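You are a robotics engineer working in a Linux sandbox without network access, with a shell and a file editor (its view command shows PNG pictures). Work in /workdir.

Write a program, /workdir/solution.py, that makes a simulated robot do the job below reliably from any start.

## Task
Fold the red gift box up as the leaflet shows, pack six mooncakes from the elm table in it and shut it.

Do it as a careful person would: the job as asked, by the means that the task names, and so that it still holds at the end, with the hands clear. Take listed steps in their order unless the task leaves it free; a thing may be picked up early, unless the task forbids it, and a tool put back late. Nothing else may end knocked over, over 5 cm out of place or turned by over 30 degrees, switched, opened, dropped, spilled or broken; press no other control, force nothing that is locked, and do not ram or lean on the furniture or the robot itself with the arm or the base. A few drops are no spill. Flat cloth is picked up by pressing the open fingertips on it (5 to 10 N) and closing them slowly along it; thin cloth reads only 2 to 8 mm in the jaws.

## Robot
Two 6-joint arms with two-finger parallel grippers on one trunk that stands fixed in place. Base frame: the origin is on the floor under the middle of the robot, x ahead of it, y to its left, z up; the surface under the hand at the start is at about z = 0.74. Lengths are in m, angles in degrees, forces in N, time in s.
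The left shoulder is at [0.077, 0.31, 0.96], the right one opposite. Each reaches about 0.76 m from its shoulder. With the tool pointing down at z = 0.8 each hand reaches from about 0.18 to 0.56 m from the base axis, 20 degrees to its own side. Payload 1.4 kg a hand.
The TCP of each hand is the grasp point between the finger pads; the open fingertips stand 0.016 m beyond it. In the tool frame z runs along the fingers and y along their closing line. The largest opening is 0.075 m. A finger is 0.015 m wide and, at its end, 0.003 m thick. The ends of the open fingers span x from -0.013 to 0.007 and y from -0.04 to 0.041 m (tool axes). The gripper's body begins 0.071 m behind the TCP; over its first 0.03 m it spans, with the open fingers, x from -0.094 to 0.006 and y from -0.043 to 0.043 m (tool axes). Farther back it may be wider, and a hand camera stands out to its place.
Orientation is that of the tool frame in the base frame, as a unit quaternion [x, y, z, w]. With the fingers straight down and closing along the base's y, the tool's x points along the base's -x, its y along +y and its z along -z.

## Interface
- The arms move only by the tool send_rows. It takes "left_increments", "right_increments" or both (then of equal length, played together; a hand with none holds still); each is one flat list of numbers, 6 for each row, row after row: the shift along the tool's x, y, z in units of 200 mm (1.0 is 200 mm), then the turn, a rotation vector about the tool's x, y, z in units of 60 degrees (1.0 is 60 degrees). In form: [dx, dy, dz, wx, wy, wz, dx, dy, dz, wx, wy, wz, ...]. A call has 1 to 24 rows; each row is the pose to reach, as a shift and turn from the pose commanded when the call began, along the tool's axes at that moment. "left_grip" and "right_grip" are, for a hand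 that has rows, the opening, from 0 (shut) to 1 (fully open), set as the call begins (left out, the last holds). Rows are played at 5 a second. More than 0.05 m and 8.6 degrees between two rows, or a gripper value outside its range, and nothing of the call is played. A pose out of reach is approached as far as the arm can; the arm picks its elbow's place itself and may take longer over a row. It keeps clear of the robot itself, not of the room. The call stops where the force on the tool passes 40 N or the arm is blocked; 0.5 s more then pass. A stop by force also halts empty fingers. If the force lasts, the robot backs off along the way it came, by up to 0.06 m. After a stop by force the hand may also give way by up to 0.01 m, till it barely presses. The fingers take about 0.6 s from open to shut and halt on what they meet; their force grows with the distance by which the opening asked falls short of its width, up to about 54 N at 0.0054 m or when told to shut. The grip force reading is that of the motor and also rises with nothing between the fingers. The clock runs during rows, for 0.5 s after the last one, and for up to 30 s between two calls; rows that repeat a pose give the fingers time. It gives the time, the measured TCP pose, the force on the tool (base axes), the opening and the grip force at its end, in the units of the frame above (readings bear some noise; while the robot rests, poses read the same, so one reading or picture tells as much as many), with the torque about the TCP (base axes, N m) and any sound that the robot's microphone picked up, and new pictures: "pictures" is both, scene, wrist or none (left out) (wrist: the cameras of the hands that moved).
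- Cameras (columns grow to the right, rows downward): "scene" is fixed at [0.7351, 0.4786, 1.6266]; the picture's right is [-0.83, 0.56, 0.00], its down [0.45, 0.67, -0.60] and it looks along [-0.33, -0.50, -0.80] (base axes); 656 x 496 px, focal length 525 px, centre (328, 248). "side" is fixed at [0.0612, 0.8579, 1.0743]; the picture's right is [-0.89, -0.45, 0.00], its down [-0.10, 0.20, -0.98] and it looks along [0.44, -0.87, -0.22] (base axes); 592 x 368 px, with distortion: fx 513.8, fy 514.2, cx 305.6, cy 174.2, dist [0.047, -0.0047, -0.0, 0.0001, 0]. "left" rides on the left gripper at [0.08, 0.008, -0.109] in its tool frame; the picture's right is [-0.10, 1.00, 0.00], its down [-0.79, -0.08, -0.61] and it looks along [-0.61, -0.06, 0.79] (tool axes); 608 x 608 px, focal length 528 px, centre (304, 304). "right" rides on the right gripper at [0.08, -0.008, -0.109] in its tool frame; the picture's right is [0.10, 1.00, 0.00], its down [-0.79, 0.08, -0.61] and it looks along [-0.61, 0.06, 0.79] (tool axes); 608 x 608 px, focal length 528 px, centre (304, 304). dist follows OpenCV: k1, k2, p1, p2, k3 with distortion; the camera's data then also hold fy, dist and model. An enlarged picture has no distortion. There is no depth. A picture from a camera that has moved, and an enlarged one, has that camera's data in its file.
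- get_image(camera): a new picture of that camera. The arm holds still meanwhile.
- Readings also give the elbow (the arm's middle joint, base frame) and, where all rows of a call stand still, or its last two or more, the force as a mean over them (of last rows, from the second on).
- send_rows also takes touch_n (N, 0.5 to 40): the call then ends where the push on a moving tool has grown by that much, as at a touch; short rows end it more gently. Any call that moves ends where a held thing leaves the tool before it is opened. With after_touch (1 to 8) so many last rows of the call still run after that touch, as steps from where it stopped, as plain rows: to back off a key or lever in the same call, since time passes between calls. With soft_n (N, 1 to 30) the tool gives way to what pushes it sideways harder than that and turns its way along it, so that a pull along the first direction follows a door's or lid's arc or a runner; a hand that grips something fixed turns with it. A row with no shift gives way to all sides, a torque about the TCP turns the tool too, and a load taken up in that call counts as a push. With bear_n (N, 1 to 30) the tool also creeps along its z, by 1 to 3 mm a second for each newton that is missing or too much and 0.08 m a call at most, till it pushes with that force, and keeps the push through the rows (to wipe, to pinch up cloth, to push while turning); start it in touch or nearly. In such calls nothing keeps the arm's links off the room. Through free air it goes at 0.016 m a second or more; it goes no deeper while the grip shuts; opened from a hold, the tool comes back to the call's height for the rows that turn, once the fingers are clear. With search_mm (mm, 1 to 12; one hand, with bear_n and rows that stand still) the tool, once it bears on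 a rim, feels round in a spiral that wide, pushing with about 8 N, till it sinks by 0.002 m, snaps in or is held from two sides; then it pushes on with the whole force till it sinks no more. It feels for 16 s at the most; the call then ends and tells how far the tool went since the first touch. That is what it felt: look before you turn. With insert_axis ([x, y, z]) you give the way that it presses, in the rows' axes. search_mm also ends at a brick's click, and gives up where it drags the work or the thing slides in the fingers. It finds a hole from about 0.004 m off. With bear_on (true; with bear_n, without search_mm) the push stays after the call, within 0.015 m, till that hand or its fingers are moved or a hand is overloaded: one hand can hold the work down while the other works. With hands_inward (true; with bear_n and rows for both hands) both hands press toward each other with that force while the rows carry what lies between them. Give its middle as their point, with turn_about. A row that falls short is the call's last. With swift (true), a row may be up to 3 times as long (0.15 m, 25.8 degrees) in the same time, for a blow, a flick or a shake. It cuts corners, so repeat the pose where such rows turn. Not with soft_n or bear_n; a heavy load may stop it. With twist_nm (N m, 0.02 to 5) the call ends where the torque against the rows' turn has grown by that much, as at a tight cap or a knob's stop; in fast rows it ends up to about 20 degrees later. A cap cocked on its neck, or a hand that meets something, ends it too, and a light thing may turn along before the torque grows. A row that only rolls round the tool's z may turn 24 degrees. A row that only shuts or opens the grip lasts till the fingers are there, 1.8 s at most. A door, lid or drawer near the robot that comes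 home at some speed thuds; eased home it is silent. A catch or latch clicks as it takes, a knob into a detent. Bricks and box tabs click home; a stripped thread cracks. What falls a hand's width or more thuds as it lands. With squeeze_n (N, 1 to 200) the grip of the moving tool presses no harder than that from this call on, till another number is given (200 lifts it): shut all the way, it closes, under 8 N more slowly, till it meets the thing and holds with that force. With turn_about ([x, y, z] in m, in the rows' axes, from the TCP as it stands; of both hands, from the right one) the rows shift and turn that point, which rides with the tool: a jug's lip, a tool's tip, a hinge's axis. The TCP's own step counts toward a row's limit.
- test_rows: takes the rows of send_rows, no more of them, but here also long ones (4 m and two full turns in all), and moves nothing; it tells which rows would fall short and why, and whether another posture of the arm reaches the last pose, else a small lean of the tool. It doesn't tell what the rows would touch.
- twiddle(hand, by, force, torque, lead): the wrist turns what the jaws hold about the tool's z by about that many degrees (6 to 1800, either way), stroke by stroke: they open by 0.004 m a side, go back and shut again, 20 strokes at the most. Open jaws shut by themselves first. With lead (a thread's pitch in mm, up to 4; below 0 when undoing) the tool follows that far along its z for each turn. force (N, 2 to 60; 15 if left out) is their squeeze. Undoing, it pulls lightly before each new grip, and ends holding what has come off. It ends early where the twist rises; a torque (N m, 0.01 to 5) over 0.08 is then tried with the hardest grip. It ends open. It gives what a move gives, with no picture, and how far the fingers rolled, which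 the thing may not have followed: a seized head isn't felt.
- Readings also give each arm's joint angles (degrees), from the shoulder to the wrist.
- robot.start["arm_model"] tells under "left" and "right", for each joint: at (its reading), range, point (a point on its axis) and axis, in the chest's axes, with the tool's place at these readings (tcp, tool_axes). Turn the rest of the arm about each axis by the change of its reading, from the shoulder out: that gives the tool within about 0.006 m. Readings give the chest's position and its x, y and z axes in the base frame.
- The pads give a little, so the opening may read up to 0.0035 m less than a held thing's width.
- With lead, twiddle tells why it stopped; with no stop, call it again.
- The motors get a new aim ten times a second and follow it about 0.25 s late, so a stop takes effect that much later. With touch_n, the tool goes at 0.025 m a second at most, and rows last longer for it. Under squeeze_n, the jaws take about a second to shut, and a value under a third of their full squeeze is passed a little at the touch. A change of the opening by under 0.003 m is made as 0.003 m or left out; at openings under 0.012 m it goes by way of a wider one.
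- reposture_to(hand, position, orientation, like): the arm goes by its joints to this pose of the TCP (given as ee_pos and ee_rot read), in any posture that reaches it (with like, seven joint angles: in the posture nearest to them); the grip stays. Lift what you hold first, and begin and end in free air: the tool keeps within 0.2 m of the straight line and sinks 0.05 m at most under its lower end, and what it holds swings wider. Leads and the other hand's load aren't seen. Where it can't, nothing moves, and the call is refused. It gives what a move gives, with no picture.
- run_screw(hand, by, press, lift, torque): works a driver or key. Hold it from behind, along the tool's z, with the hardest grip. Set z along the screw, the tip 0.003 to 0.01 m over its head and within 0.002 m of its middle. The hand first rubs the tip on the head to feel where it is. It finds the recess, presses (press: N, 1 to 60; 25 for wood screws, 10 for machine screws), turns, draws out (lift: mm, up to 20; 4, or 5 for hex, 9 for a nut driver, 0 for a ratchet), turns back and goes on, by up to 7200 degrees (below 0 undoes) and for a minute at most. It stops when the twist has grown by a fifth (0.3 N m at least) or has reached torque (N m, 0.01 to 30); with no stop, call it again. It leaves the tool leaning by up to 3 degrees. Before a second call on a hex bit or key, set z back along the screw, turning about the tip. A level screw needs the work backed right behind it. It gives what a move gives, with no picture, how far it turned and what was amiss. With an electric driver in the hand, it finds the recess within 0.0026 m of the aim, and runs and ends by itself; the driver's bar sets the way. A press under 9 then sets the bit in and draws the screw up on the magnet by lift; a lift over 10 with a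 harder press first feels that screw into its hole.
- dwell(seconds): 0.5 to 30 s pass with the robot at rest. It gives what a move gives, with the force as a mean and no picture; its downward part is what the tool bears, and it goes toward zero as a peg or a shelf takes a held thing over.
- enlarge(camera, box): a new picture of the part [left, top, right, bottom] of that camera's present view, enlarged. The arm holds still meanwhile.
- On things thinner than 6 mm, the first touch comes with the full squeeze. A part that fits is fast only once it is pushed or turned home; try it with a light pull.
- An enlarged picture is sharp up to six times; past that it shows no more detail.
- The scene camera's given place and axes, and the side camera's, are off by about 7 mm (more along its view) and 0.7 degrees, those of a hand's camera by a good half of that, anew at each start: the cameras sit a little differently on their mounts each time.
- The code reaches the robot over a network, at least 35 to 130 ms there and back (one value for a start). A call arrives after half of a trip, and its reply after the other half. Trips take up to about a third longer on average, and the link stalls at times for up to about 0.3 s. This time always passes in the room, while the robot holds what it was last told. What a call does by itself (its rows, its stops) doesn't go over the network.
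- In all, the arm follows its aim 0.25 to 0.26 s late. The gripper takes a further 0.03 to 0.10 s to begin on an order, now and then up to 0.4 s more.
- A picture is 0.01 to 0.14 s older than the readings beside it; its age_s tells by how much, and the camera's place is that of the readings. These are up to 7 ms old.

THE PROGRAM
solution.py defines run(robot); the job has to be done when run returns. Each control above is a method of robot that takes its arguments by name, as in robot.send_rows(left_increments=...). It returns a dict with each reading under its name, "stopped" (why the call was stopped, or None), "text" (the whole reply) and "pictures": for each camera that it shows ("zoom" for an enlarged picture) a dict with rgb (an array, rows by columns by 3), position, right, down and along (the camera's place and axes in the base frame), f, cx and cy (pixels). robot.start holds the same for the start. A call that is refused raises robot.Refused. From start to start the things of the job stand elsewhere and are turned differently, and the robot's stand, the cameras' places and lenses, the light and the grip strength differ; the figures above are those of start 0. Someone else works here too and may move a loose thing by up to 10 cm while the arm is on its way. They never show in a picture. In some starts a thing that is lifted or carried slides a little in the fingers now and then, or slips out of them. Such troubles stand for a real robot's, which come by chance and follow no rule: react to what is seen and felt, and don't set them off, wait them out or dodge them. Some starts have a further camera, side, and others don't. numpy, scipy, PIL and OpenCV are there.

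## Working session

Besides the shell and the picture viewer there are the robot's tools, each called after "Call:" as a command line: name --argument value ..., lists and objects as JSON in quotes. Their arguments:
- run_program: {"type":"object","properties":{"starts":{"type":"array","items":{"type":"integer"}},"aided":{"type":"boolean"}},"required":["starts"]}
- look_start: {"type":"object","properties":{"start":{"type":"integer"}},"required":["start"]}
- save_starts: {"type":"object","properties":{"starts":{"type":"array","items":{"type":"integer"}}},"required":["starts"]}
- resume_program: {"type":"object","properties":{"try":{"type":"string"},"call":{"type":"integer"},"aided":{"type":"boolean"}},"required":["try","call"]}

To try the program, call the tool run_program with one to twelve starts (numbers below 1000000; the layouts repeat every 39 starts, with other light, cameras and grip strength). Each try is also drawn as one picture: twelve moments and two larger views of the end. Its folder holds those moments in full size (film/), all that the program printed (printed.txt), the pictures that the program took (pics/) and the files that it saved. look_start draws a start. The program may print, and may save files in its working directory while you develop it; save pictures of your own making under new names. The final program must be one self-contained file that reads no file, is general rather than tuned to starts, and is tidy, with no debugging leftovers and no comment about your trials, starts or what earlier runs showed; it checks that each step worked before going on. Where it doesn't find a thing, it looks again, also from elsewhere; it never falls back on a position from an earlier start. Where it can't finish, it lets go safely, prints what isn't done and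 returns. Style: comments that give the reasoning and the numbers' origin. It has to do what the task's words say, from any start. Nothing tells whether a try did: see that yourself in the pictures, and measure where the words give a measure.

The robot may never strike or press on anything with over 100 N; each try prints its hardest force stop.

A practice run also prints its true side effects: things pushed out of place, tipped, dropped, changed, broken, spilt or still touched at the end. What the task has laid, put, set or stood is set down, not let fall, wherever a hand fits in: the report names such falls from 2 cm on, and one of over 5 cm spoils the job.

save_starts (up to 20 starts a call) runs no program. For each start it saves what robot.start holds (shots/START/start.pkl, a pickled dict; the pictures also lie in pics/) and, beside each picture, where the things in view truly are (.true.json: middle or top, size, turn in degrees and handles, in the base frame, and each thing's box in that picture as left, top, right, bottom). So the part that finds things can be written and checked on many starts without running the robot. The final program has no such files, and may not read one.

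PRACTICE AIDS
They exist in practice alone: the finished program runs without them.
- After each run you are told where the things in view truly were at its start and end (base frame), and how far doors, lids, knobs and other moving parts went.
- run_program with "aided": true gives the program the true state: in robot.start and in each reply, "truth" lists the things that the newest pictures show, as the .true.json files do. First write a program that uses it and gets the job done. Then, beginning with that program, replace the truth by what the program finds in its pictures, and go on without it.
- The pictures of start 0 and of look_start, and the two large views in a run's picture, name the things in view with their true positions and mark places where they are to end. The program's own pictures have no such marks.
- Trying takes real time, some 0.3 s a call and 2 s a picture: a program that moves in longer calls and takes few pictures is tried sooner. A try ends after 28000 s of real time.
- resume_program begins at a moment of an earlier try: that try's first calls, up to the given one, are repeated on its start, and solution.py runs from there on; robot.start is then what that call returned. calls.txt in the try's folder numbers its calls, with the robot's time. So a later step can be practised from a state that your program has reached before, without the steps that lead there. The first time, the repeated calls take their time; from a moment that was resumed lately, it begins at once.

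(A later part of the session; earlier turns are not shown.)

Call:
run_program --starts '[145,147,149,200,204,208]' --aided true

```text
start 145: the program ran to its end; ended at 327 s after 147 calls; force stops 0; side effects: none; picture: runs/131_start145/film.png
truly, at the start (base frame, m): red gift box middle [0.421, -0.016, 0.741], turned -174.0 degrees; mooncake middle [0.412, 0.251, 0.753], turned -23.0 degrees; red gift box inside top [0.421, -0.018, 0.743], turned -174.0 degrees; mooncake middle [0.418, -0.391, 0.753], turned -13.0 degrees; mooncake middle [0.312, 0.231, 0.753], turned -123.0 degrees; mooncake middle [0.513, 0.219, 0.753], turned -31.0 degrees; mooncake middle [0.31, -0.328, 0.753], turned -38.0 degrees; mooncake middle [0.653, -0.259, 0.753], turned 0.0 degrees; red gift box right front ear middle [0.294, 0.066, 0.741], turned to 0.0 degrees (shut 90.0, open 0.0); red gift box wall top middle [0.408, 0.102, 0.741], turned to -0.0 degrees (shut 90.0, open 0.0); red gift box inner wall middle [0.405, 0.125, 0.741], turned to 0.0 degrees (shut 90.0, open 0.0); red gift box front wall middle [0.411, 0.078, 0.741], turned to -0.0 degrees (shut 90.0, open 0.0); red gift box right back ear middle [0.316, -0.123, 0.741], turned to 0.0 degrees (shut 90.0, open 0.0); red gift box right side middle [0.305, -0.029, 0.741], turned to 0.0 degrees (shut 90.0, open 0.0); red gift box right lid wing middle [0.335, -0.214, 0.741], turned to 0.0 degrees (shut 90.0, open 0.0); red gift box back wall middle [0.432, -0.111, 0.741], turned to -0.0 degrees (shut 90.0, open 0.0)
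truly, at the end (base frame, m): red gift box middle [0.421, -0.016, 0.741], turned -174.0 degrees; mooncake middle [0.45, -0.428, 0.764], turned 154.0 degrees; red gift box inside top [0.421, -0.018, 0.743], turned -174.0 degrees; mooncake middle [0.481, -0.393, 0.753], turned -131.0 degrees; mooncake middle [0.51, 0.213, 0.753], turned -47.0 degrees; mooncake middle [0.312, 0.231, 0.753], turned -123.0 degrees; mooncake middle [0.31, -0.328, 0.753], turned -38.0 degrees; mooncake middle [0.653, -0.259, 0.753], turned 0.0 degrees; red gift box right lid wing middle [0.335, -0.214, 0.741], turned to 0.0 degrees (shut 90.0, open 0.0); red gift box lid flap middle [0.451, -0.284, 0.741], turned to 0.0 degrees (shut 90.0, open 0.0); red gift box lid middle [0.442, -0.199, 0.741], turned to 0.0 degrees (shut 90.0, open 0.0); red gift box right back ear middle [0.316, -0.123, 0.741], turned to 0.0 degrees (shut 90.0, open 0.0); red gift box back wall middle [0.432, -0.111, 0.741], turned to -0.0 degrees (shut 90.0, open 0.0); red gift box left lid wing middle [0.549, -0.19, 0.741], turned to 0.0 degrees (shut 90.0, open 0.0); red gift box right side middle [0.305, -0.029, 0.741], turned to 0.0 degrees (shut 90.0, open 0.0); green lead middle [0.343, 0.395, 0.742]
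truly, parts that move: red gift box right front ear turns from 90 (shut) to 0 (open) degrees: 0 at the start, 0 to 0 on the way, 0 at the end; red gift box wall top turns from 90 (shut) to 0 (open) degrees: -0 at the start, -0 to -0 on the way, -0 at the end; red gift box inner wall turns from 90 (shut) to 0 (open) degrees: 0 at the start, 0 to 0 on the way, 0 at the end; red gift box front wall turns from 90 (shut) to 0 (open) degrees: -0 at the start, -0 to -0 on the way, -0 at the end; red gift box right back ear turns from 90 (shut) to 0 (open) degrees: 0 at the start, 0 to 0 on the way, 0 at the end; red gift box right side turns from 90 (shut) to 0 (open) degrees: 0 at the start, 0 to 0 on the way, 0 at the end; red gift box right lid wing turns from 90 (shut) to 0 (open) degrees: 0 at the start, 0 to 0 on the way, 0 at the end; red gift box back wall turns from 90 (shut) to 0 (open) degrees: -0 at the start, -0 to -0 on the way, -0 at the end

start 147: the program ran to its end; ended at 246 s after 109 calls; force stops 0; side effects: none; picture: runs/131_start147/film.png
truly, at the start (base frame, m): red gift box middle [0.402, -0.026, 0.741], turned 150.0 degrees; mooncake middle [0.268, 0.15, 0.753], turned -78.0 degrees; red gift box inside top [0.401, -0.028, 0.743], turned 150.0 degrees; mooncake middle [0.641, -0.33, 0.753], turned 11.0 degrees; mooncake middle [0.54, 0.173, 0.753], turned 30.0 degrees; mooncake middle [0.41, -0.345, 0.753], turned -31.0 degrees; mooncake middle [0.498, -0.226, 0.753], turned -49.0 degrees; mooncake middle [0.452, 0.232, 0.753], turned -69.0 degrees; red gift box right side middle [0.3, 0.033, 0.741], turned to 0.0 degrees (shut 90.0, open 0.0); red gift box lid middle [0.309, -0.185, 0.741], turned to 0.0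 degrees (shut 90.0, open 0.0); red gift box right front ear middle [0.349, 0.116, 0.741], turned to 0.0 degrees (shut 90.0, open 0.0); red gift box back wall middle [0.354, -0.108, 0.741], turned to -0.0 degrees (shut 90.0, open 0.0); red gift box left lid wing middle [0.401, -0.242, 0.741], turned to 0.0 degrees (shut 90.0, open 0.0); red gift box left back ear middle [0.456, -0.166, 0.741], turned to 0.0 degrees (shut 90.0, open 0.0); red gift box front wall middle [0.449, 0.056, 0.741], turned to -0.0 degrees (shut 90.0, open 0.0); red gift box lid flap middle [0.267, -0.259, 0.741], turned to 0.0 degrees (shut 90.0, open 0.0)
truly, at the end (base frame, m): red gift box middle [0.402, -0.026, 0.741], turned 150.0 degrees; mooncake middle [0.471, -0.391, 0.753], turned -30.0 degrees; red gift box inside top [0.401, -0.028, 0.743], turned 150.0 degrees; mooncake middle [0.588, 0.15, 0.763], turned -53.0 degrees; mooncake middle [0.483, -0.239, 0.753], turned -69.0 degrees; mooncake middle [0.268, 0.15, 0.753], turned -78.0 degrees; mooncake middle [0.54, 0.173, 0.753], turned 30.0 degrees; mooncake middle [0.641, -0.33, 0.753], turned 11.0 degrees; red gift box left back ear middle [0.456, -0.166, 0.741], turned to 0.0 degrees (shut 90.0, open 0.0); red gift box left lid wing middle [0.401, -0.242, 0.741], turned to 0.0 degrees (shut 90.0, open 0.0); red gift box left side middle [0.503, -0.085, 0.741], turned to 0.0 degrees (shut 90.0, open 0.0); red gift box back wall middle [0.354, -0.108, 0.741], turned to -0.0 degrees (shut 90.0, open 0.0); red gift box lid middle [0.309, -0.185, 0.741], turned to 0.0 degrees (shut 90.0, open 0.0); red gift box lid flap middle [0.267, -0.259, 0.741], turned to 0.0 degrees (shut 90.0, open 0.0); red gift box left front ear middle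 [0.551, -0.001, 0.741], turned to 0.0 degrees (shut 90.0, open 0.0); red gift box right lid wing middle [0.215, -0.134, 0.741], turned to 0.0 degrees (shut 90.0, open 0.0)
truly, parts that move: red gift box right side turns from 90 (shut) to 0 (open) degrees: 0 at the start, 0 to 0 on the way, 0 at the end; red gift box lid turns from 90 (shut) to 0 (open) degrees: 0 at the start, 0 to 0 on the way, 0 at the end; red gift box right front ear turns from 90 (shut) to 0 (open) degrees: 0 at the start, 0 to 0 on the way, 0 at the end; red gift box back wall turns from 90 (shut) to 0 (open) degrees: -0 at the start, -0 to -0 on the way, -0 at the end; red gift box left lid wing turns from 90 (shut) to 0 (open) degrees: 0 at the start, 0 to 0 on the way, 0 at the end; red gift box left back ear turns from 90 (shut) to 0 (open) degrees: 0 at the start, 0 to 0 on the way, 0 at the end; red gift box front wall turns from 90 (shut) to 0 (open) degrees: -0 at the start, -0 to -0 on the way, -0 at the end; red gift box lid flap turns from 90 (shut) to 0 (open) degrees: 0 at the start, 0 to 0 on the way, 0 at the end

start 149: the program ran to its end; ended at 371 s after 162 calls; force stops 0; side effects: none; picture: runs/131_start149/film.png
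truly, at the start (base frame, m): red gift box middle [0.422, 0.037, 0.741], turned -179.0 degrees; mooncake middle [0.487, -0.297, 0.753], turned -10.0 degrees; red gift box inside top [0.422, 0.035, 0.743], turned -179.0 degrees; mooncake middle [0.638, -0.2, 0.753], turned 44.0 degrees; mooncake middle [0.501, 0.286, 0.753], turned -73.0 degrees; mooncake middle [0.642, 0.145, 0.753], turned 20.0 degrees; mooncake middle [0.407, -0.313, 0.753], turned -39.0 degrees; mooncake middle [0.353, 0.274, 0.753], turned -104.0 degrees; red gift box right lid wing middle [0.317, -0.152, 0.741], turned to 0.0 degrees (shut 90.0, open 0.0); red gift box lid middle [0.425, -0.147, 0.741], turned to 0.0 degrees (shut 90.0, open 0.0); red gift box lid flap middle [0.426, -0.233, 0.741], turned to 0.0 degrees (shut 90.0, open 0.0); red gift box right back ear middle [0.306, -0.059, 0.741], turned to 0.0 degrees (shut 90.0, open 0.0); red gift box back wall middle [0.423, -0.058, 0.741], turned to -0.0 degrees (shut 90.0, open 0.0); red gift box left lid wing middle [0.532, -0.149, 0.741], turned to 0.0 degrees (shut 90.0, open 0.0); green lead middle [0.393, 0.445, 0.742]; wide green plug middle [0.372, 0.559, 0.744], turned -107.0 degrees
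truly, at the end (base frame, m): red gift box middle [0.422, 0.037, 0.741], turned -179.0 degrees; mooncake middle [0.405, -0.318, 0.753], turned -42.0 degrees; red gift box inside top [0.422, 0.035, 0.743], turned -179.0 degrees; mooncake middle [0.529, -0.26, 0.753], turned 69.0 degrees; mooncake middle [0.501, 0.286, 0.753], turned -73.0 degrees; mooncake middle [0.642, 0.145, 0.753], turned 20.0 degrees; mooncake middle [0.353, 0.274, 0.753], turned -104.0 degrees; mooncake middle [0.638, -0.2, 0.753], turned 44.0 degrees; red gift box lid flap middle [0.426, -0.233, 0.741], turned to 0.0 degrees (shut 90.0, open 0.0); red gift box left lid wing middle [0.532, -0.149, 0.741], turned to 0.0 degrees (shut 90.0, open 0.0); red gift box lid middle [0.425, -0.147, 0.741], turned to 0.0 degrees (shut 90.0, open 0.0); red gift box left back ear middle [0.54, -0.055, 0.741], turned to 0.0 degrees (shut 90.0, open 0.0); red gift box right lid wing middle [0.317, -0.152, 0.741], turned to 0.0 degrees (shut 90.0, open 0.0); red gift box back wall middle [0.423, -0.058, 0.741], turned to -0.0 degrees (shut 90.0, open 0.0); red gift box right front ear middle [0.304, 0.131, 0.741], turned to 0.0 degrees (shut 90.0, open 0.0); red gift box right back ear middle [0.306, -0.059, 0.741], turned to 0.0 degrees (shut 90.0, open 0.0)
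truly, parts that move: red gift box right lid wing turns from 90 (shut) to 0 (open) degrees: 0 at the start, 0 to 0 on the way, 0 at the end; red gift box lid turns from 90 (shut) to 0 (open) degrees: 0 at the start, 0 to 0 on the way, 0 at the end; red gift box lid flap turns from 90 (shut) to 0 (open) degrees: 0 at the start, 0 to 0 on the way, 0 at the end; red gift box right back ear turns from 90 (shut) to 0 (open) degrees: 0 at the start, 0 to 0 on the way, 0 at the end; red gift box back wall turns from 90 (shut) to 0 (open) degrees: -0 at the start, -0 to -0 on the way, -0 at the end; red gift box left lid wing turns from 90 (shut) to 0 (open) degrees: 0 at the start, 0 to 0 on the way, 0 at the end; red gift box right front ear turns from 90 (shut) to 0 (open) degrees: 0 at the start, 0 to 0 on the way, 0 at the end; red gift box inner wall turns from 90 (shut) to 0 (open) degrees: 0 at the start, 0 to 0 on the way, 0 at the end

start 200: the program ran to its end; ended at 249 s after 110 calls; force stops 0; side effects: none; picture: runs/131_start200/film.png
truly, at the start (base frame, m): red gift box middle [0.489, 0.034, 0.741], turned 177.0 degrees; mooncake middle [0.38, 0.276, 0.753], turned -67.0 degrees; red gift box inside top [0.489, 0.032, 0.743], turned 177.0 degrees; mooncake middle [0.512, 0.303, 0.753], turned -12.0 degrees; mooncake middle [0.547, -0.307, 0.753], turned -17.0 degrees; mooncake middle [0.461, -0.312, 0.753], turned -73.0 degrees; mooncake middle [0.592, 0.319, 0.753], turned 35.0 degrees; mooncake middle [0.669, -0.322, 0.753], turned 31.0 degrees; red gift box right lid wing middle [0.372, -0.147, 0.741], turned to 0.0 degrees (shut 90.0, open 0.0); red gift box right back ear middle [0.367, -0.053, 0.741], turned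 to 0.0 degrees (shut 90.0, open 0.0); wide green plug middle [0.422, 0.559, 0.744], turned -107.0 degrees; green lead middle [0.443, 0.445, 0.742]; red gift box lid middle [0.479, -0.15, 0.741], turned to 0.0 degrees (shut 90.0, open 0.0); small green plug middle [0.464, 0.557, 0.744], turned 88.0 degrees; red gift box lid flap middle [0.474, -0.235, 0.741], turned to 0.0 degrees (shut 90.0, open 0.0); red gift box right side middle [0.372, 0.041, 0.741], turned to 0.0 degrees (shut 90.0, open 0.0)
truly, at the end (base frame, m): red gift box middle [0.489, 0.034, 0.741], turned 177.0 degrees; mooncake middle [0.368, -0.355, 0.753], turned -178.0 degrees; red gift box inside top [0.489, 0.032, 0.743], turned 177.0 degrees; mooncake middle [0.425, 0.281, 0.753], turned -9.0 degrees; mooncake middle [0.547, -0.307, 0.753], turned -17.0 degrees; mooncake middle [0.461, -0.312, 0.753], turned -73.0 degrees; mooncake middle [0.592, 0.319, 0.753], turned 35.0 degrees; mooncake middle [0.669, -0.322, 0.753], turned 31.0 degrees; red gift box lid flap middle [0.474, -0.235, 0.741], turned to 0.0 degrees (shut 90.0, open 0.0); red gift box lid middle [0.479, -0.15, 0.741], turned to 0.0 degrees (shut 90.0, open 0.0); red gift box left lid wing middle [0.586, -0.159, 0.741], turned to 0.0 degrees (shut 90.0, open 0.0); red gift box right lid wing middle [0.372, -0.147, 0.741], turned to 0.0 degrees (shut 90.0, open 0.0); red gift box back wall middle [0.484, -0.06, 0.741], turned to -0.0 degrees (shut 90.0, open 0.0); red gift box left back ear middle [0.601, -0.066, 0.741], turned to 0.0 degrees (shut 90.0, open 0.0); red gift box right front ear middle [0.378, 0.137, 0.741], turned to 0.0 degrees (shut 90.0, open 0.0); red gift box right back ear middle [0.367, -0.053, 0.741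], turned to 0.0 degrees (shut 90.0, open 0.0)
truly, parts that move: red gift box right lid wing turns from 90 (shut) to 0 (open) degrees: 0 at the start, 0 to 0 on the way, 0 at the end; red gift box right back ear turns from 90 (shut) to 0 (open) degrees: 0 at the start, 0 to 0 on the way, 0 at the end; red gift box lid turns from 90 (shut) to 0 (open) degrees: 0 at the start, 0 to 0 on the way, 0 at the end; red gift box lid flap turns from 90 (shut) to 0 (open) degrees: 0 at the start, 0 to 0 on the way, 0 at the end; red gift box right side turns from 90 (shut) to 0 (open) degrees: 0 at the start, 0 to 0 on the way, 0 at the end; red gift box right front ear turns from 90 (shut) to 0 (open) degrees: 0 at the start, 0 to 0 on the way, 0 at the end; red gift box inner wall turns from 90 (shut) to 0 (open) degrees: 0 at the start, 0 to 0 on the way, 0 at the end; red gift box back wall turns from 90 (shut) to 0 (open) degrees: -0 at the start, -0 to -0 on the way, -0 at the end

start 204: the program ran to its end; ended at 286 s after 120 calls; force stops 0; side effects: none; picture: runs/131_start204/film.png
truly, at the start (base frame, m): red gift box middle [0.477, 0.024, 0.741], turned 179.0 degrees; mooncake middle [0.505, -0.314, 0.753], turned -17.0 degrees; red gift box inside top [0.477, 0.022, 0.743], turned 179.0 degrees; mooncake middle [0.612, -0.326, 0.753], turned 4.0 degrees; mooncake middle [0.599, 0.31, 0.753], turned -8.0 degrees; mooncake middle [0.361, 0.268, 0.753], turned -111.0 degrees; mooncake middle [0.422, -0.319, 0.753], turned -74.0 degrees; mooncake middle [0.463, 0.266, 0.753], turned -12.0 degrees; red gift box right lid wing middle [0.368, -0.162, 0.741], turned to 0.0 degrees (shut 90.0, open 0.0); red gift box right back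 ear middle [0.36, -0.069, 0.741], turned to 0.0 degrees (shut 90.0, open 0.0); red gift box lid middle [0.476, -0.16, 0.741], turned to 0.0 degrees (shut 90.0, open 0.0); red gift box lid flap middle [0.475, -0.245, 0.741], turned to 0.0 degrees (shut 90.0, open 0.0); red gift box back wall middle [0.476, -0.071, 0.741], turned to -0.0 degrees (shut 90.0, open 0.0); green lead middle [0.393, 0.445, 0.742]; wide green plug middle [0.372, 0.559, 0.744], turned -107.0 degrees; red gift box right side middle [0.36, 0.025, 0.741], turned to 0.0 degrees (shut 90.0, open 0.0)
truly, at the end (base frame, m): red gift box middle [0.477, 0.024, 0.741], turned 179.0 degrees; mooncake middle [0.395, -0.338, 0.753], turned -140.0 degrees; red gift box inside top [0.477, 0.022, 0.743], turned 179.0 degrees; mooncake middle [0.417, -0.104, 0.756], turned -98.0 degrees; mooncake middle [0.324, -0.257, 0.763], turned -12.0 degrees; mooncake middle [0.505, -0.314, 0.753], turned -17.0 degrees; mooncake middle [0.599, 0.31, 0.753], turned -8.0 degrees; mooncake middle [0.612, -0.326, 0.753], turned 4.0 degrees; red gift box right lid wing middle [0.368, -0.162, 0.742], turned to 0.1 degrees (shut 90.0, open 0.0); red gift box lid flap middle [0.475, -0.245, 0.741], turned to 0.0 degrees (shut 90.0, open 0.0); red gift box right back ear middle [0.36, -0.069, 0.741], turned to 0.0 degrees (shut 90.0, open 0.0); red gift box lid middle [0.476, -0.16, 0.741], turned to 0.0 degrees (shut 90.0, open 0.0); red gift box back wall middle [0.476, -0.071, 0.741], turned to -0.0 degrees (shut 90.0, open 0.0); red gift box right front ear middle [0.361, 0.122, 0.742], turned to 0.0 degrees (shut 90.0, open 0.0); red gift box right side middle [0.36, 0.025, 0.741], turned to 0.0 degrees (shut 90.0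, open 0.0); red gift box inner wall middle [0.479, 0.166, 0.742], turned to 0.0 degrees (shut 90.0, open 0.0)
truly, parts that move: red gift box right lid wing turns from 90 (shut) to 0 (open) degrees: 0 at the start, 0 to 0.1 on the way, 0.1 at the end; red gift box right back ear turns from 90 (shut) to 0 (open) degrees: 0 at the start, 0 to 0 on the way, 0 at the end; red gift box lid turns from 90 (shut) to 0 (open) degrees: 0 at the start, 0 to 0 on the way, 0 at the end; red gift box lid flap turns from 90 (shut) to 0 (open) degrees: 0 at the start, 0 to 0 on the way, 0 at the end; red gift box back wall turns from 90 (shut) to 0 (open) degrees: -0 at the start, -0 to -0 on the way, -0 at the end; red gift box right side turns from 90 (shut) to 0 (open) degrees: 0 at the start, 0 to 0 on the way, 0 at the end; red gift box right front ear turns from 90 (shut) to 0 (open) degrees: 0 at the start, 0 to 0 on the way, 0 at the end; red gift box inner wall turns from 90 (shut) to 0 (open) degrees: 0 at the start, 0 to 0 on the way, 0 at the end

start 208: the program ran to its end; ended at 156 s after 69 calls; force stops 0; side effects: none; picture: runs/131_start208/film.png
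truly, at the start (base frame, m): red gift box middle [0.387, 0.036, 0.741], turned 153.0 degrees; mooncake middle [0.437, -0.297, 0.753], turned -40.0 degrees; red gift box inside top [0.386, 0.035, 0.743], turned 153.0 degrees; mooncake middle [0.35, -0.314, 0.753], turned -53.0 degrees; mooncake middle [0.346, 0.26, 0.753], turned -115.0 degrees; mooncake middle [0.484, -0.183, 0.753], turned 34.0 degrees; mooncake middle [0.54, 0.268, 0.753], turned 12.0 degrees; mooncake middle [0.457, 0.3, 0.753], turned -28.0 degrees; red gift box right side middle [0.282, 0.088, 0.741], turned to 0.0 degrees (shut 90.0, open 0.0); red gift box right front ear middle [0.325, 0.175, 0.741], turned to 0.0 degrees (shut 90.0, open 0.0); red gift box right lid wing middle [0.207, -0.083, 0.741], turned to 0.0 degrees (shut 90.0, open 0.0); red gift box lid middle [0.305, -0.129, 0.741], turned to -0.0 degrees (shut 90.0, open 0.0); red gift box right back ear middle [0.24, 0.004, 0.741], turned to 0.0 degrees (shut 90.0, open 0.0); red gift box back wall middle [0.345, -0.049, 0.741], turned to -0.0 degrees (shut 90.0, open 0.0); red gift box front wall middle [0.429, 0.121, 0.741], turned to -0.0 degrees (shut 90.0, open 0.0); red gift box wall top middle [0.44, 0.142, 0.741], turned to -0.0 degrees (shut 90.0, open 0.0)
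truly, at the end (base frame, m): red gift box middle [0.387, 0.036, 0.741], turned 153.0 degrees; mooncake middle [0.442, -0.3, 0.753], turned -43.0 degrees; red gift box inside top [0.386, 0.035, 0.743], turned 153.0 degrees; mooncake middle [0.35, -0.314, 0.753], turned -53.0 degrees; mooncake middle [0.346, 0.26, 0.753], turned -115.0 degrees; mooncake middle [0.484, -0.183, 0.753], turned 34.0 degrees; mooncake middle [0.54, 0.268, 0.753], turned 12.0 degrees; mooncake middle [0.457, 0.3, 0.753], turned -28.0 degrees; red gift box inner wall middle [0.45, 0.163, 0.741], turned to 0.0 degrees (shut 90.0, open 0.0); red gift box wall top middle [0.44, 0.142, 0.741], turned to -0.0 degrees (shut 90.0, open 0.0); red gift box front wall middle [0.429, 0.121, 0.741], turned to -0.0 degrees (shut 90.0, open 0.0); yellow lead middle [0.423, 0.445, 0.742]; red gift box left front ear middle [0.535, 0.07, 0.741], turned to 0.0 degrees (shut 90.0, open 0.0); red gift box right front ear middle [0.325, 0.175, 0.741], turned to 0.0 degrees (shut 90.0, open 0.0); red gift box lid flap middle [0.267, -0.205, 0.741], turned to 0.0 degrees (shut 90.0, open 0.0); green lead middle [0.343, 0.445, 0.742]
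truly, parts that move: red gift box right side turns from 90 (shut) to 0 (open) degrees: 0 at the start, 0 to 0 on the way, 0 at the end; red gift box right front ear turns from 90 (shut) to 0 (open) degrees: 0 at the start, 0 to 0 on the way, 0 at the end; red gift box right lid wing turns from 90 (shut) to 0 (open) degrees: 0 at the start, 0 to 0 on the way, 0 at the end; red gift box lid turns from 90 (shut) to 0 (open) degrees: -0 at the start, -0 to -0 on the way, -0 at the end; red gift box right back ear turns from 90 (shut) to 0 (open) degrees: 0 at the start, 0 to 0 on the way, 0 at the end; red gift box back wall turns from 90 (shut) to 0 (open) degrees: -0 at the start, -0 to -0 on the way, -0 at the end; red gift box front wall turns from 90 (shut) to 0 (open) degrees: -0 at the start, -0 to -0 on the way, -0 at the end; red gift box wall top turns from 90 (shut) to 0 (open) degrees: -0 at the start, -0 to -0 on the way, -0 at the end
```

```bash
cd /workdir; ls runs | tail -8; for s in 145 147 149 200 204 208; do echo "=== $s"; cat runs/131_start$s/out.txt | cut -c1-220 | tail -30; done
```

```text
130_start208
130_start209
131_start145
131_start147
131_start149
131_start200
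131_start204
131_start208
=== 145
RightCake@66 0.69 right (-35, 285) (50, 180, (95.00199860344982)) [ 435. -377.]->[ 474. -366.] [real 177 cpu 33]
    attitude [0.0, 0.0, -1.0] [-43.6   3.9  39.3] truth (array([-7.8,  0.1]), 0.753, 180)
  look@80 t=188 v3 0.8s B(0.415,-0.017,187)  | err(6,0,0.5)   cakes 8+0
    attitude [1.0, 0.1, -0.0] [-21.   15.4  -4.9] truth (array([-7.4, -7. ]), 0.764, 95)
MoveCake@82 1.04 right (18, 105) (18, 90) [ 474. -372.]->[ 419. -369.] [real 211 cpu 37]
    attitude [1.0, 0.1, -0.0] [-20.1  14.4  -5. ] truth (array([-8.8, -3.2]), 0.764, 95)
RightCake@83 0.72 right (0, (180.86297069186972)) (50, 180, (39.999007898545884)) [ 474. -366.]->[ 504. -396.] [real 216 cpu 41]
    attitude [1.0, 0.2, -0.0] [-25.2  25.1  14.3] truth (array([-8.6, -3.2]), 0.764, 95)
  look@96 t=220 v3 0.8s B(0.415,-0.017,187)  | err(6,0,0.5)   cakes 7+0
    attitude [0.0, 0.0, 1.0] [ 26.6  -5.4 -40.6] truth (array([-9.1, -5.4]), 0.753, 0)
== upright after 2
== spoil (90,) [507.  221.9 766. ]
Wrong@98 0.72 left (-35, 270) (50, 165, (84.99972613129431)) [507. 222.]->[564. 174.] [real 253 cpu 50]
    attitude [0.0, 0.0, 1.0] [ -3.7 -22.6 -42.7] truth (array([-10.5,   4.4]), 0.753, 0)
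  look@111 t=258 v3 0.8s B(0.415,-0.017,187)  | err(6,0,0.5)   cakes 6+0
  look@119 t=271 v3 0.9s B(0.415,-0.017,187)  | err(6,0,0.5)   cakes 6+0
    attitude [-1.0, 0.1, -0.0] [  1.9   4.4 -29.9] truth (array([-4.4,  3.9]), 0.764, 80)
MoveCake@121 1.03 left (18, 165) (18, 120) [576. 170.]->[502. 225.] [real 301 cpu 57]
    attitude [-1.0, 0.2, -0.0] [  1.9   3.7 -31. ] truth (array([-9.4,  4.4]), 0.764, 80)
RightCake@122 0.93 left (50, (521.9471948386558)) (-35, 255, (5.000867351046315)) [569. 172.]->[502. 225.] [real 306 cpu 61]
    attitude [-1.0, 0.3, -0.0] [  2.4  13.6 -26.7] truth (array([-1.7,  1.9]), 0.764, 80)
  look@135 t=306 v3 0.8s B(0.415,-0.017,187)  | err(6,0,0.5)   cakes 7+0
    attitude [-0.1, -1.0, -0.0] [-52.3 -38.5 -53.3] truth (array([105.5, -45. ]), 0.753, 0)
MoveCake@137 1.03 left (30, 165) (30, 165) [615. 168.]->[594. 174.] [real 338 cpu 65]
  TROUBLE@139 a cake isn't where it was in ['do:2622', 'inspect:2618']
  look@145 t=319 v3 0.8s B(0.415,-0.017,187)  | err(6,0,0.5)   cakes 6+0
    attitude [0.0, 0.0, 1.0] [ 20.7 -11.8 -41.9] truth (array([-9. , -4.9]), 0.753, 0)
== upright after 3
END
[sim 327 calls 147 real 353 cpu 69 rss 433]
=== 147
RightCake@36 0.95 right (40, (-128.12495890420792)) (-35, 300, (15.01176024543631)) [ 456. -362.]->[ 484. -394.] [real 79 cpu 17]
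    attitude [-1.0, -0.3, -0.0] [ -1.6  11.4 -42.3] truth (array([15.3,  1.3]), 0.764, 80)
  look@49 t=100 v3 0.8s B(0.408,-0.023,150)  | err(-4,-6,0.4)   cakes 6+0
    attitude [0.0, 0.0, 1.0] [ 26.2  -8.8 -34.1] truth (array([10.9, -2.4]), 0.753, 0)
== upright after 1
== spoil (90, 180) [457.5 239.3 766. ]
Wrong@51 0.67 left (-35, 300) (50, 165, (85.00199215080427)) [457. 239.]->[604. 146.] [real 121 cpu 26]
    attitude [0.0, 0.0, 1.0] [  3.1 -21.3 -44. ] truth (array([3.2, 7.3]), 0.753, 0)
  look@64 t=141 v3 0.7s B(0.408,-0.023,150)  | err(-4,-6,0.4)   cakes 6+0
Wrong@64 0.72 left (40, (164.97656583044588)) (50, 120, (100.00235192157547)) [606. 133.]->[455. 240.] [real 154 cpu 30]
    attitude [0.0, 0.0, 1.0] [  8.4   6.1 -32.2] truth (array([11.2,  1.2]), 0.763, 80)
  TROUBLE@68 the left jaws don't hold what they should in ['do:2839', 'carry:2646', 'pinch:1304']
  look@74 t=163 v3 0.7s B(0.408,-0.023,150)  | err(-4,-6,0.4)   cakes 6+0
LOST, seeking
    attitude [0.0, 0.0, 1.0] [ 25.2  -0.6 -36.8] truth (array([5.8, 5.8]), 0.753, 0)
== upright after 0
== spoil (90,) [ 504.6 -205.5  766. ]
Wrong@76 0.72 right (50, 270) (-35, 120, (84.99958014150204)) [ 505. -206.]->[ 544. -214.] [real 181 cpu 37]
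    attitude [0.0, 0.0, 1.0] [ 21.8 -19.6 -23.8] truth (array([8.7, 0.9]), 0.753, 0)
  look@90 t=199 v3 0.8s B(0.408,-0.023,150)  | err(-4,-6,0.4)   cakes 8+0
    attitude [0.1, -1.0, -0.0] [-10.1  13.2 -23.6] truth (array([6.3, 5.1]), 0.763, 80)
MoveCake@92 1.05 right (18, 225) (18, 225) [ 541. -199.]->[ 507. -224.] [real 216 cpu 41]
    attitude [0.3, -1.0, -0.0] [-11.3  10.7 -22.5] truth (array([9.3, 9. ]), 0.763, 80)
RightCake@93 0.20 right (0, (-224.11503811510335)) (50, 255, (39.99953776032024)) [ 542. -199.]->[ 507. -224.] [real 222 cpu 45]
    attitude [0.1, -1.0, -0.0] [-22.7   7.6  -9.6] truth (array([9.6, 2.7]), 0.763, 80)
  look@107 t=238 v3 0.9s B(0.408,-0.023,150)  | err(-4,-6,0.4)   cakes 8+0
    attitude [0.0, 0.0, 1.0] [ 24.3  -5.  -36. ] truth (array([9.6, 0.5]), 0.753, 0)
== upright after 1
END
[sim 246 calls 109 real 257 cpu 50 rss 433]
=== 149
    attitude [0.6, -0.8, -0.0] [-22.2  30.8  25.5] truth (array([-4.6, -1.5]), 0.764, 95)
MoveCake@100 1.03 right (18, 90) (18, 90) [ 378. -378.]->[ 348. -348.] [real 241 cpu 41]
    attitude [0.5, -0.9, -0.0] [-23.2  30.4  25.6] truth (array([-5.6, -2.6]), 0.764, 95)
RightCake@101 0.72 right (40, (119.92924809874242)) (50, 120, (79.9963888797287)) [ 379. -378.]->[ 408. -408.] [real 247 cpu 46]
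    attitude [0.5, -0.8, -0.0] [-24.2  30.5  24.9] truth (array([-3.1, -3. ]), 0.764, 95)
  look@114 t=256 v3 0.9s B(0.418,0.035,181)  | err(4,2,-0.1)   cakes 6+0
    attitude [0.7, -0.8, -0.0] [-11.3  25.7  18.4] truth (array([-5.5, -0.2]), 0.764, 80)
MoveCake@116 0.72 right (30, 90) (30, 90) [ 408. -408.]->[ 438. -378.] [real 276 cpu 50]
    attitude [0.6, -0.8, -0.0] [-11.5  25.5  18.3] truth (array([-4.2, -1.2]), 0.764, 80)
RightCake@117 0.72 right (40, (123.12961906923849)) (50, 105, (79.99742006655704)) [ 407. -401.]->[ 348. -408.] [real 282 cpu 54]
    attitude [0.4, -0.9, -0.0] [-25.2  29.2  24.8] truth (array([-6.5, -0.4]), 0.764, 80)
  look@130 t=290 v3 0.8s B(0.418,0.035,181)  | err(4,2,-0.1)   cakes 7+0
no plan -0.5198631374990839
== spoil (90,) [ 348. -408.  766.]
Wrong@130 0.33 right (50, 105) (-22, 255, (71.99764971588334)) [ 348. -408.]->[ 468. -348.] [real 312 cpu 62]
    attitude [0.3, -1.0, -0.0] [-31.2  27.2  14.9] truth (array([-3.5, -4.7]), 0.764, 95)
  look@144 t=326 v3 0.9s B(0.418,0.035,181)  | err(4,2,-0.1)   cakes 7+0
    attitude [0.0, 0.0, -1.0] [-34.   16.3  34.3] truth (array([-6.1, -0.9]), 0.753, 180)
MoveCake@146 1.05 right (18, 120) (18, 180) [ 485. -318.]->[ 528. -318.] [real 350 cpu 66]
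    attitude [0.0, 0.0, -1.0] [-33.9  16.2  35.1] truth (array([-5.5, -1.1]), 0.753, 180)
RightCake@147 0.69 right (50, 195) (-35, 270, (95.00083886031912)) [ 483. -319.]->[ 528. -318.] [real 356 cpu 71]
    attitude [0.0, 0.0, -1.0] [-0.9 -8.5 10.9] truth (array([-8.3, -2. ]), 0.753, 180)
   call 153 stopped in row 20 (right hand): the held thing left the tool; the commanded pose is now the measured one  
  TROUBLE@154 what was held has left the jaws in ['do:2702', 'carry:2651', 'do:1296']
  TROUBLE@154 what was held has left the jaws in ['do:2628', 'do:2989', 'do:2702']
  look@160 t=365 v3 0.8s B(0.418,0.035,181)  | err(4,2,-0.1)   cakes 7+0
    attitude [0.0, 0.0, 1.0] [ 24.4  -6.4 -36.6] truth (array([-3.8, -2.2]), 0.753, 0)
== upright after 1
END
[sim 371 calls 162 real 385 cpu 75 rss 433]
=== 200
  look@51 t=111 v3 0.8s B(0.488,0.034,177)  | err(1,0,-0.2)   cakes 7+0
    attitude [0.2, -1.0, -0.0] [-18.6  22.2  14.8] truth (array([-4.3,  0.1]), 0.763, 80)
MoveCake@53 1.03 right (18, 90) (18, 180) [ 366. -350.]->[ 396. -380.] [real 129 cpu 28]
    attitude [0.3, -1.0, -0.0] [-18.2  21.8  13.5] truth (array([-3.4, -0.1]), 0.763, 80)
RightCake@54 0.72 right (0, (-252.0236079990341)) (50, 105, (39.99992049550507)) [ 359. -337.]->[ 366. -380.] [real 134 cpu 32]
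    attitude [0.1, -1.0, -0.0] [-21.2   8.  -10.8] truth (array([-4.1,  0.6]), 0.763, 80)
  look@67 t=145 v3 0.8s B(0.488,0.034,177)  | err(1,1,-0.2)   cakes 8+0
    attitude [0.0, 0.0, 1.0] [ 24.8  -1.7 -26.5] truth (array([-4.4, -4.9]), 0.753, 0)
== upright after 2
== spoil (90, 180) [440.3 364.4 766. ]
Wrong@69 0.72 left (-35, 75) (50, 225, (84.99921629667443)) [440. 364.]->[393. 290.] [real 168 cpu 39]
    attitude [-1.0, 0.1, -0.0] [-42.7 -25.  -30.3] truth (array([-63.4,  75.3]), 0.753, 0)
  TROUBLE@73 the left jaws don't hold what they should in ['do:2839', 'carry:2646', 'pinch:1304']
  look@79 t=175 v3 0.8s B(0.488,0.034,177)  | err(1,0,-0.2)   cakes 8+0
Wrong@79 0.72 left (0, (-135.00110382686523)) (50, 225, (140.00054642922797)) [414. 246.]->[393. 290.] [real 194 cpu 46]
  TROUBLE@81 a cake isn't where it was in ['do:2839', 'inspect:2618']
  look@87 t=191 v3 0.8s B(0.488,0.034,177)  | err(1,0,-0.2)   cakes 7+0
  look@95 t=206 v3 0.8s B(0.488,0.034,177)  | err(1,0,-0.2)   cakes 7+0
    attitude [0.0, 0.0, 1.0] [ 28.6 -15.5 -18.1] truth (array([4.3, 5.2]), 0.753, 0)
== upright after 1
== spoil (90,) [401.9 258.  766. ]
Wrong@97 0.72 right (50, 225) (-22, 255, (71.99962744997144)) [402. 258.]->[ 516. -380.] [real 239 cpu 61]
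    attitude [0.0, 0.0, 1.0] [ -9.4 -12.6 -20.7] truth (array([-9.8, -4.6]), 0.753, 0)
  TROUBLE@101 the right jaws don't hold what they should in ['do:2839', 'carry:2646', 'pinch:1304']
  look@108 t=241 v3 0.8s B(0.488,0.034,177)  | err(1,1,-0.2)   cakes 10+0
LOST, seeking
    attitude [0.0, 0.0, 1.0] [ 26.4  -5.3 -40. ] truth (array([-0.5, -1.6]), 0.753, 0)
== upright after 0
END
[sim 249 calls 110 real 268 cpu 65 rss 436]
=== 204
    attitude [-0.7, 0.7, -0.0] [ -4.7  13.4 -18.1] truth (array([-9. , -6.3]), 0.763, 80)
RightCake@59 0.68 right (40, (132.21831172525197)) (-35, 285, (15.001166335729799)) [ 371. -325.]->[ 420. -327.] [real 151 cpu 34]
    attitude [-0.6, 0.8, -0.0] [  8.    8.9 -34.9] truth (array([-5. , -7.7]), 0.763, 80)
  look@72 t=163 v3 0.7s B(0.469,0.021,179)  | err(8,3,0.3)   cakes 7+0
    attitude [0.0, 0.0, 1.0] [ 24.8  -5.2 -35.3] truth (array([-8.4, -5.3]), 0.753, 0)
== upright after 3
== spoil (90, 180) [458.6 267.  766. ]
Wrong@74 0.72 left (-35, 285) (50, 150, (84.99995520417431)) [459. 267.]->[ 342. -290.] [real 192 cpu 44]
    attitude [0.0, 0.0, 1.0] [ -3.4 -21.2 -42.1] truth (array([-10.9,   2. ]), 0.753, 0)
   call 80  ['row 21 (row 21: the arm would meet the other arm; short by 0.005 m and 1.0 degrees)'] 
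   call 82  ['row 1 (row 1: the arm would meet the other arm; short by 0.02 m and 5.0 degrees)'] 
  TROUBLE@82 row 1 (row 1: the arm would meet the other arm; short by 0.02 m and 5.0 degrees) in ['do:2839', 'carry:2664', 'do:1296']
   call 83  ['row 1 (row 1: the arm would meet the other arm; short by 0.014 m and 4.0 degrees)'] 
   call 84  ['row 1 (row 1: the arm would meet the other arm; short by 0.017 m and 1.0 degrees)'] 
   call 85  ['row 1 (row 1: the arm would meet the other arm; short by 0.015 m and 1.0 degrees)'] 
  look@89 t=205 v3 0.9s B(0.469,0.021,179)  | err(8,3,0.3)   cakes 6+0
LOST, seeking
Wrong@89 0.72 right (0, (149.98793650931523)) (50, 120, (140.0006748389023)) [ 427. -319.]->[ 375. -327.] [real 226 cpu 49]
    attitude [0.0, 0.0, 1.0] [ 22.6  -6.7 -44.8] truth (array([-8.3, -4.7]), 0.753, 0)
  look@102 t=232 v3 0.8s B(0.469,0.021,179)  | err(8,3,0.3)   cakes 6+0
    attitude [0.0, 0.0, 1.0] [ 22.9  -5.9 -40.8] truth (array([-10.5,  -5.5]), 0.753, 0)
== upright after 0
== spoil (90,) [356.1 268.2 766. ]
Wrong@104 0.72 left (-35, 60) (50, 120, (84.99855818037598)) [356. 268.]->[ 312. -260.] [real 266 cpu 59]
    attitude [0.0, 0.0, 1.0] [  2.6 -21.3 -45. ] truth (array([-10.3,  -0.6]), 0.753, 0)
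  look@118 t=277 v3 0.9s B(0.469,0.021,179)  | err(8,3,0.3)   cakes 6+0
    attitude [0.0, 0.0, 1.0] [  6.7   3.6 -28.8] truth (array([-8.6, -7.2]), 0.763, 80)
== upright after 0
END
[sim 286 calls 120 real 304 cpu 64 rss 433]
=== 208
  calibrate@20 t=26 v11 4.3s B(0.382,0.034,153)  | err(4,4,0.2)   cakes 8+0
== spoil (90,) [ 413.8 -251.7  766. ]
Wrong@20 0.84 right (40, 150) (-35, 120, (74.98362134797006)) [ 414. -252.]->[ 502. -260.] [real 44 cpu 9]
    attitude [0.0, 0.0, 1.0] [ 16.8 -18.4 -25.1] truth (array([-2.8, -1.3]), 0.753, 0)
  TROUBLE@24 the right jaws don't hold what they should in ['do:2839', 'carry:2646', 'pinch:1304']
  look@30 t=63 v3 0.8s B(0.381,0.033,153)  | err(4,5,0.2)   cakes 8+0
LOST, seeking
    attitude [0.0, 0.0, 1.0] [ 24.6  -6.3 -33.8] truth (array([-6. , -7.6]), 0.753, 0)
== upright after 0
== spoil (90, 180) [ 435.1 -301.   766. ]
Wrong@32 0.70 right (50, 240) (-35, 135, (84.98241214561727)) [ 435. -301.]->[ 442. -260.] [real 84 cpu 18]
  TROUBLE@34 a cake isn't where it was in ['do:2839', 'inspect:2618']
  look@40 t=86 v3 0.9s B(0.381,0.033,153)  | err(4,6,0.2)   cakes 9+0
Wrong@40 0.94 right (50, (-225.02350926333605)) (-35, 135, (175.00663588676628)) [ 435. -302.]->[ 442. -260.] [real 103 cpu 24]
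  TROUBLE@42 a cake isn't where it was in ['do:2839', 'inspect:2618']
  look@49 t=108 v3 0.8s B(0.381,0.033,153)  | err(4,6,0.2)   cakes 9+0
    attitude [0.0, 0.0, 1.0] [ 23.2  -8.8 -39.5] truth (array([-8.6, -9.2]), 0.753, 0)
== upright after 0
== spoil (90,) [438.2 259.9 766. ]
Wrong@51 0.71 left (-35, 90) (50, 195, (84.99312915033606)) [438. 260.]->[592. 190.] [real 134 cpu 32]
  TROUBLE@53 a cake isn't where it was in ['do:2839', 'inspect:2618']
  look@59 t=134 v3 0.8s B(0.380,0.033,153)  | err(4,6,0.2)   cakes 8+0
LOST, seeking
  look@67 t=149 v3 0.8s B(0.380,0.033,153)  | err(4,6,0.2)   cakes 7+0
    attitude [0.0, 0.0, 1.0] [ 22.9  -6.7 -41.9] truth (array([-7.5, -0.2]), 0.753, 0)
== upright after 1
END
[sim 156 calls 69 real 171 cpu 39 rss 434]
```

```bash
cd /workdir; cat dev/exp_fall.py; wc -l src/*.py
```

```text
class Wrong(RightCake):
    def __init__(s,cell,cake,up,want):
        s.want=want
        if up[2]>.5:
            MoveCake.__init__(s,cell,[],[]); s.up=up; s.picks=[PickFallen(cell,cake,up)]
            with cell.room.without([cake]): s.puts=[Put(cell,p,TURNING_TILTS) for p in resting_places(cell,cake,cell.belief.box)]
        else: RightCake.__init__(s,cell,cake,up)
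    def worth(s,score,way,aid): return min(score,AMPLE,3*score-.4)-abs(aid.how[2]-s.want)/60
    def do(s,way,aid):
        cake,up=s.inspect(way,aid); way.task.cake,way.task.top=cake,apply(inverse(s.cell.belief.box),cake); s.carry(way,aid)
def run(robot):
    cell=Cell(robot); cell.calibrate(); room=cell.room
    _att=attitude
    def att(b,v,c):
        r=_att(b,v,c); t=min((t for t in Dv.last.get('truth',[]) if t['name']=='mooncake'),key=lambda t:length(np.array(t['centre'][:2])-c[:2]),default=None)
        say('    attitude',r[1].round(1).tolist(),np.array(att.scores),'truth',t and ((r[0][:2]-t['centre'][:2])*1000,t['centre'][2],t.get('tilt'))); Dv.up=r[1]; return r
    globals()['attitude']=att
    def step(task):
        s,way,aid=task.plan(cell.belief.box,16)
        try:
            if s<-.3: say('no plan',s)
            else: task.do(way,aid)
        except Trouble: cell.back_off()
        cell.look(True)
    last=lambda p: min(room.loose,key=lambda c:length(c-p))
    done=[]
    for want in ((90,),(90,180),(90,)):
        free=[c for c in room.loose if all(length(c-d)>.03 for d in done)]
        cake=min(free,key=lambda c:abs(length(abs(c[:2])-[.06,.3])-.36)); up=Z; say('== spoil',want,cake*1000)
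        for w in want:
            task=Wrong(cell,cake,up,w); s,way,aid=task.plan(cell.belief.box,16)
            if s<0: say('cannot spoil',s); break
            up=rotate(cell.belief.box@aid.task.grasp(*aid.how[:2],0).T@inverse(way.task.grasp(*way.how,0).T),way.task.up); up=unit(up*[1,1,0])
            p=apply(cell.belief.box,aid.task.top)
            try: task.do(way,aid)
            except Trouble: cell.back_off()
            if w==want[-1]: room.loose=[c for c in room.loose if length(c-p)>.04]
            cell.look(True)
            if not any(length(c-p)<.06 for c in room.loose): say('LOST, seeking'); cell.seek_cakes()
            cake=last(p)
        for k in range(4):
            others=[c.copy() for c in room.loose if c is not cake]
            task=MoveCake(cell,[cake],resting_places(cell,cake,cell.belief.box)); s,way,aid=task.plan(cell.belief.box)
            if s<-.3: say('no plan',s); break
            try:
                c2,up=task.inspect(way,aid)
                if up[2]>.5: say('== upright after',k); cake=c2; break
                task.do(way,aid)
            except Trouble: cell.back_off()
            cell.look(True)
            if room.missing: say('missing, seeking'); cell.seek_cakes()
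            cake=max(room.loose,key=lambda c:min(length(c-o) for o in others))
        done.append(cake.copy())
   189 src/1_math.py
   119 src/2_carton.py
    81 src/3_body.py
   666 src/4_sight.py
   563 src/5_cell.py
  1113 src/6_steps.py
    97 src/7_main.py
  2828 total
```

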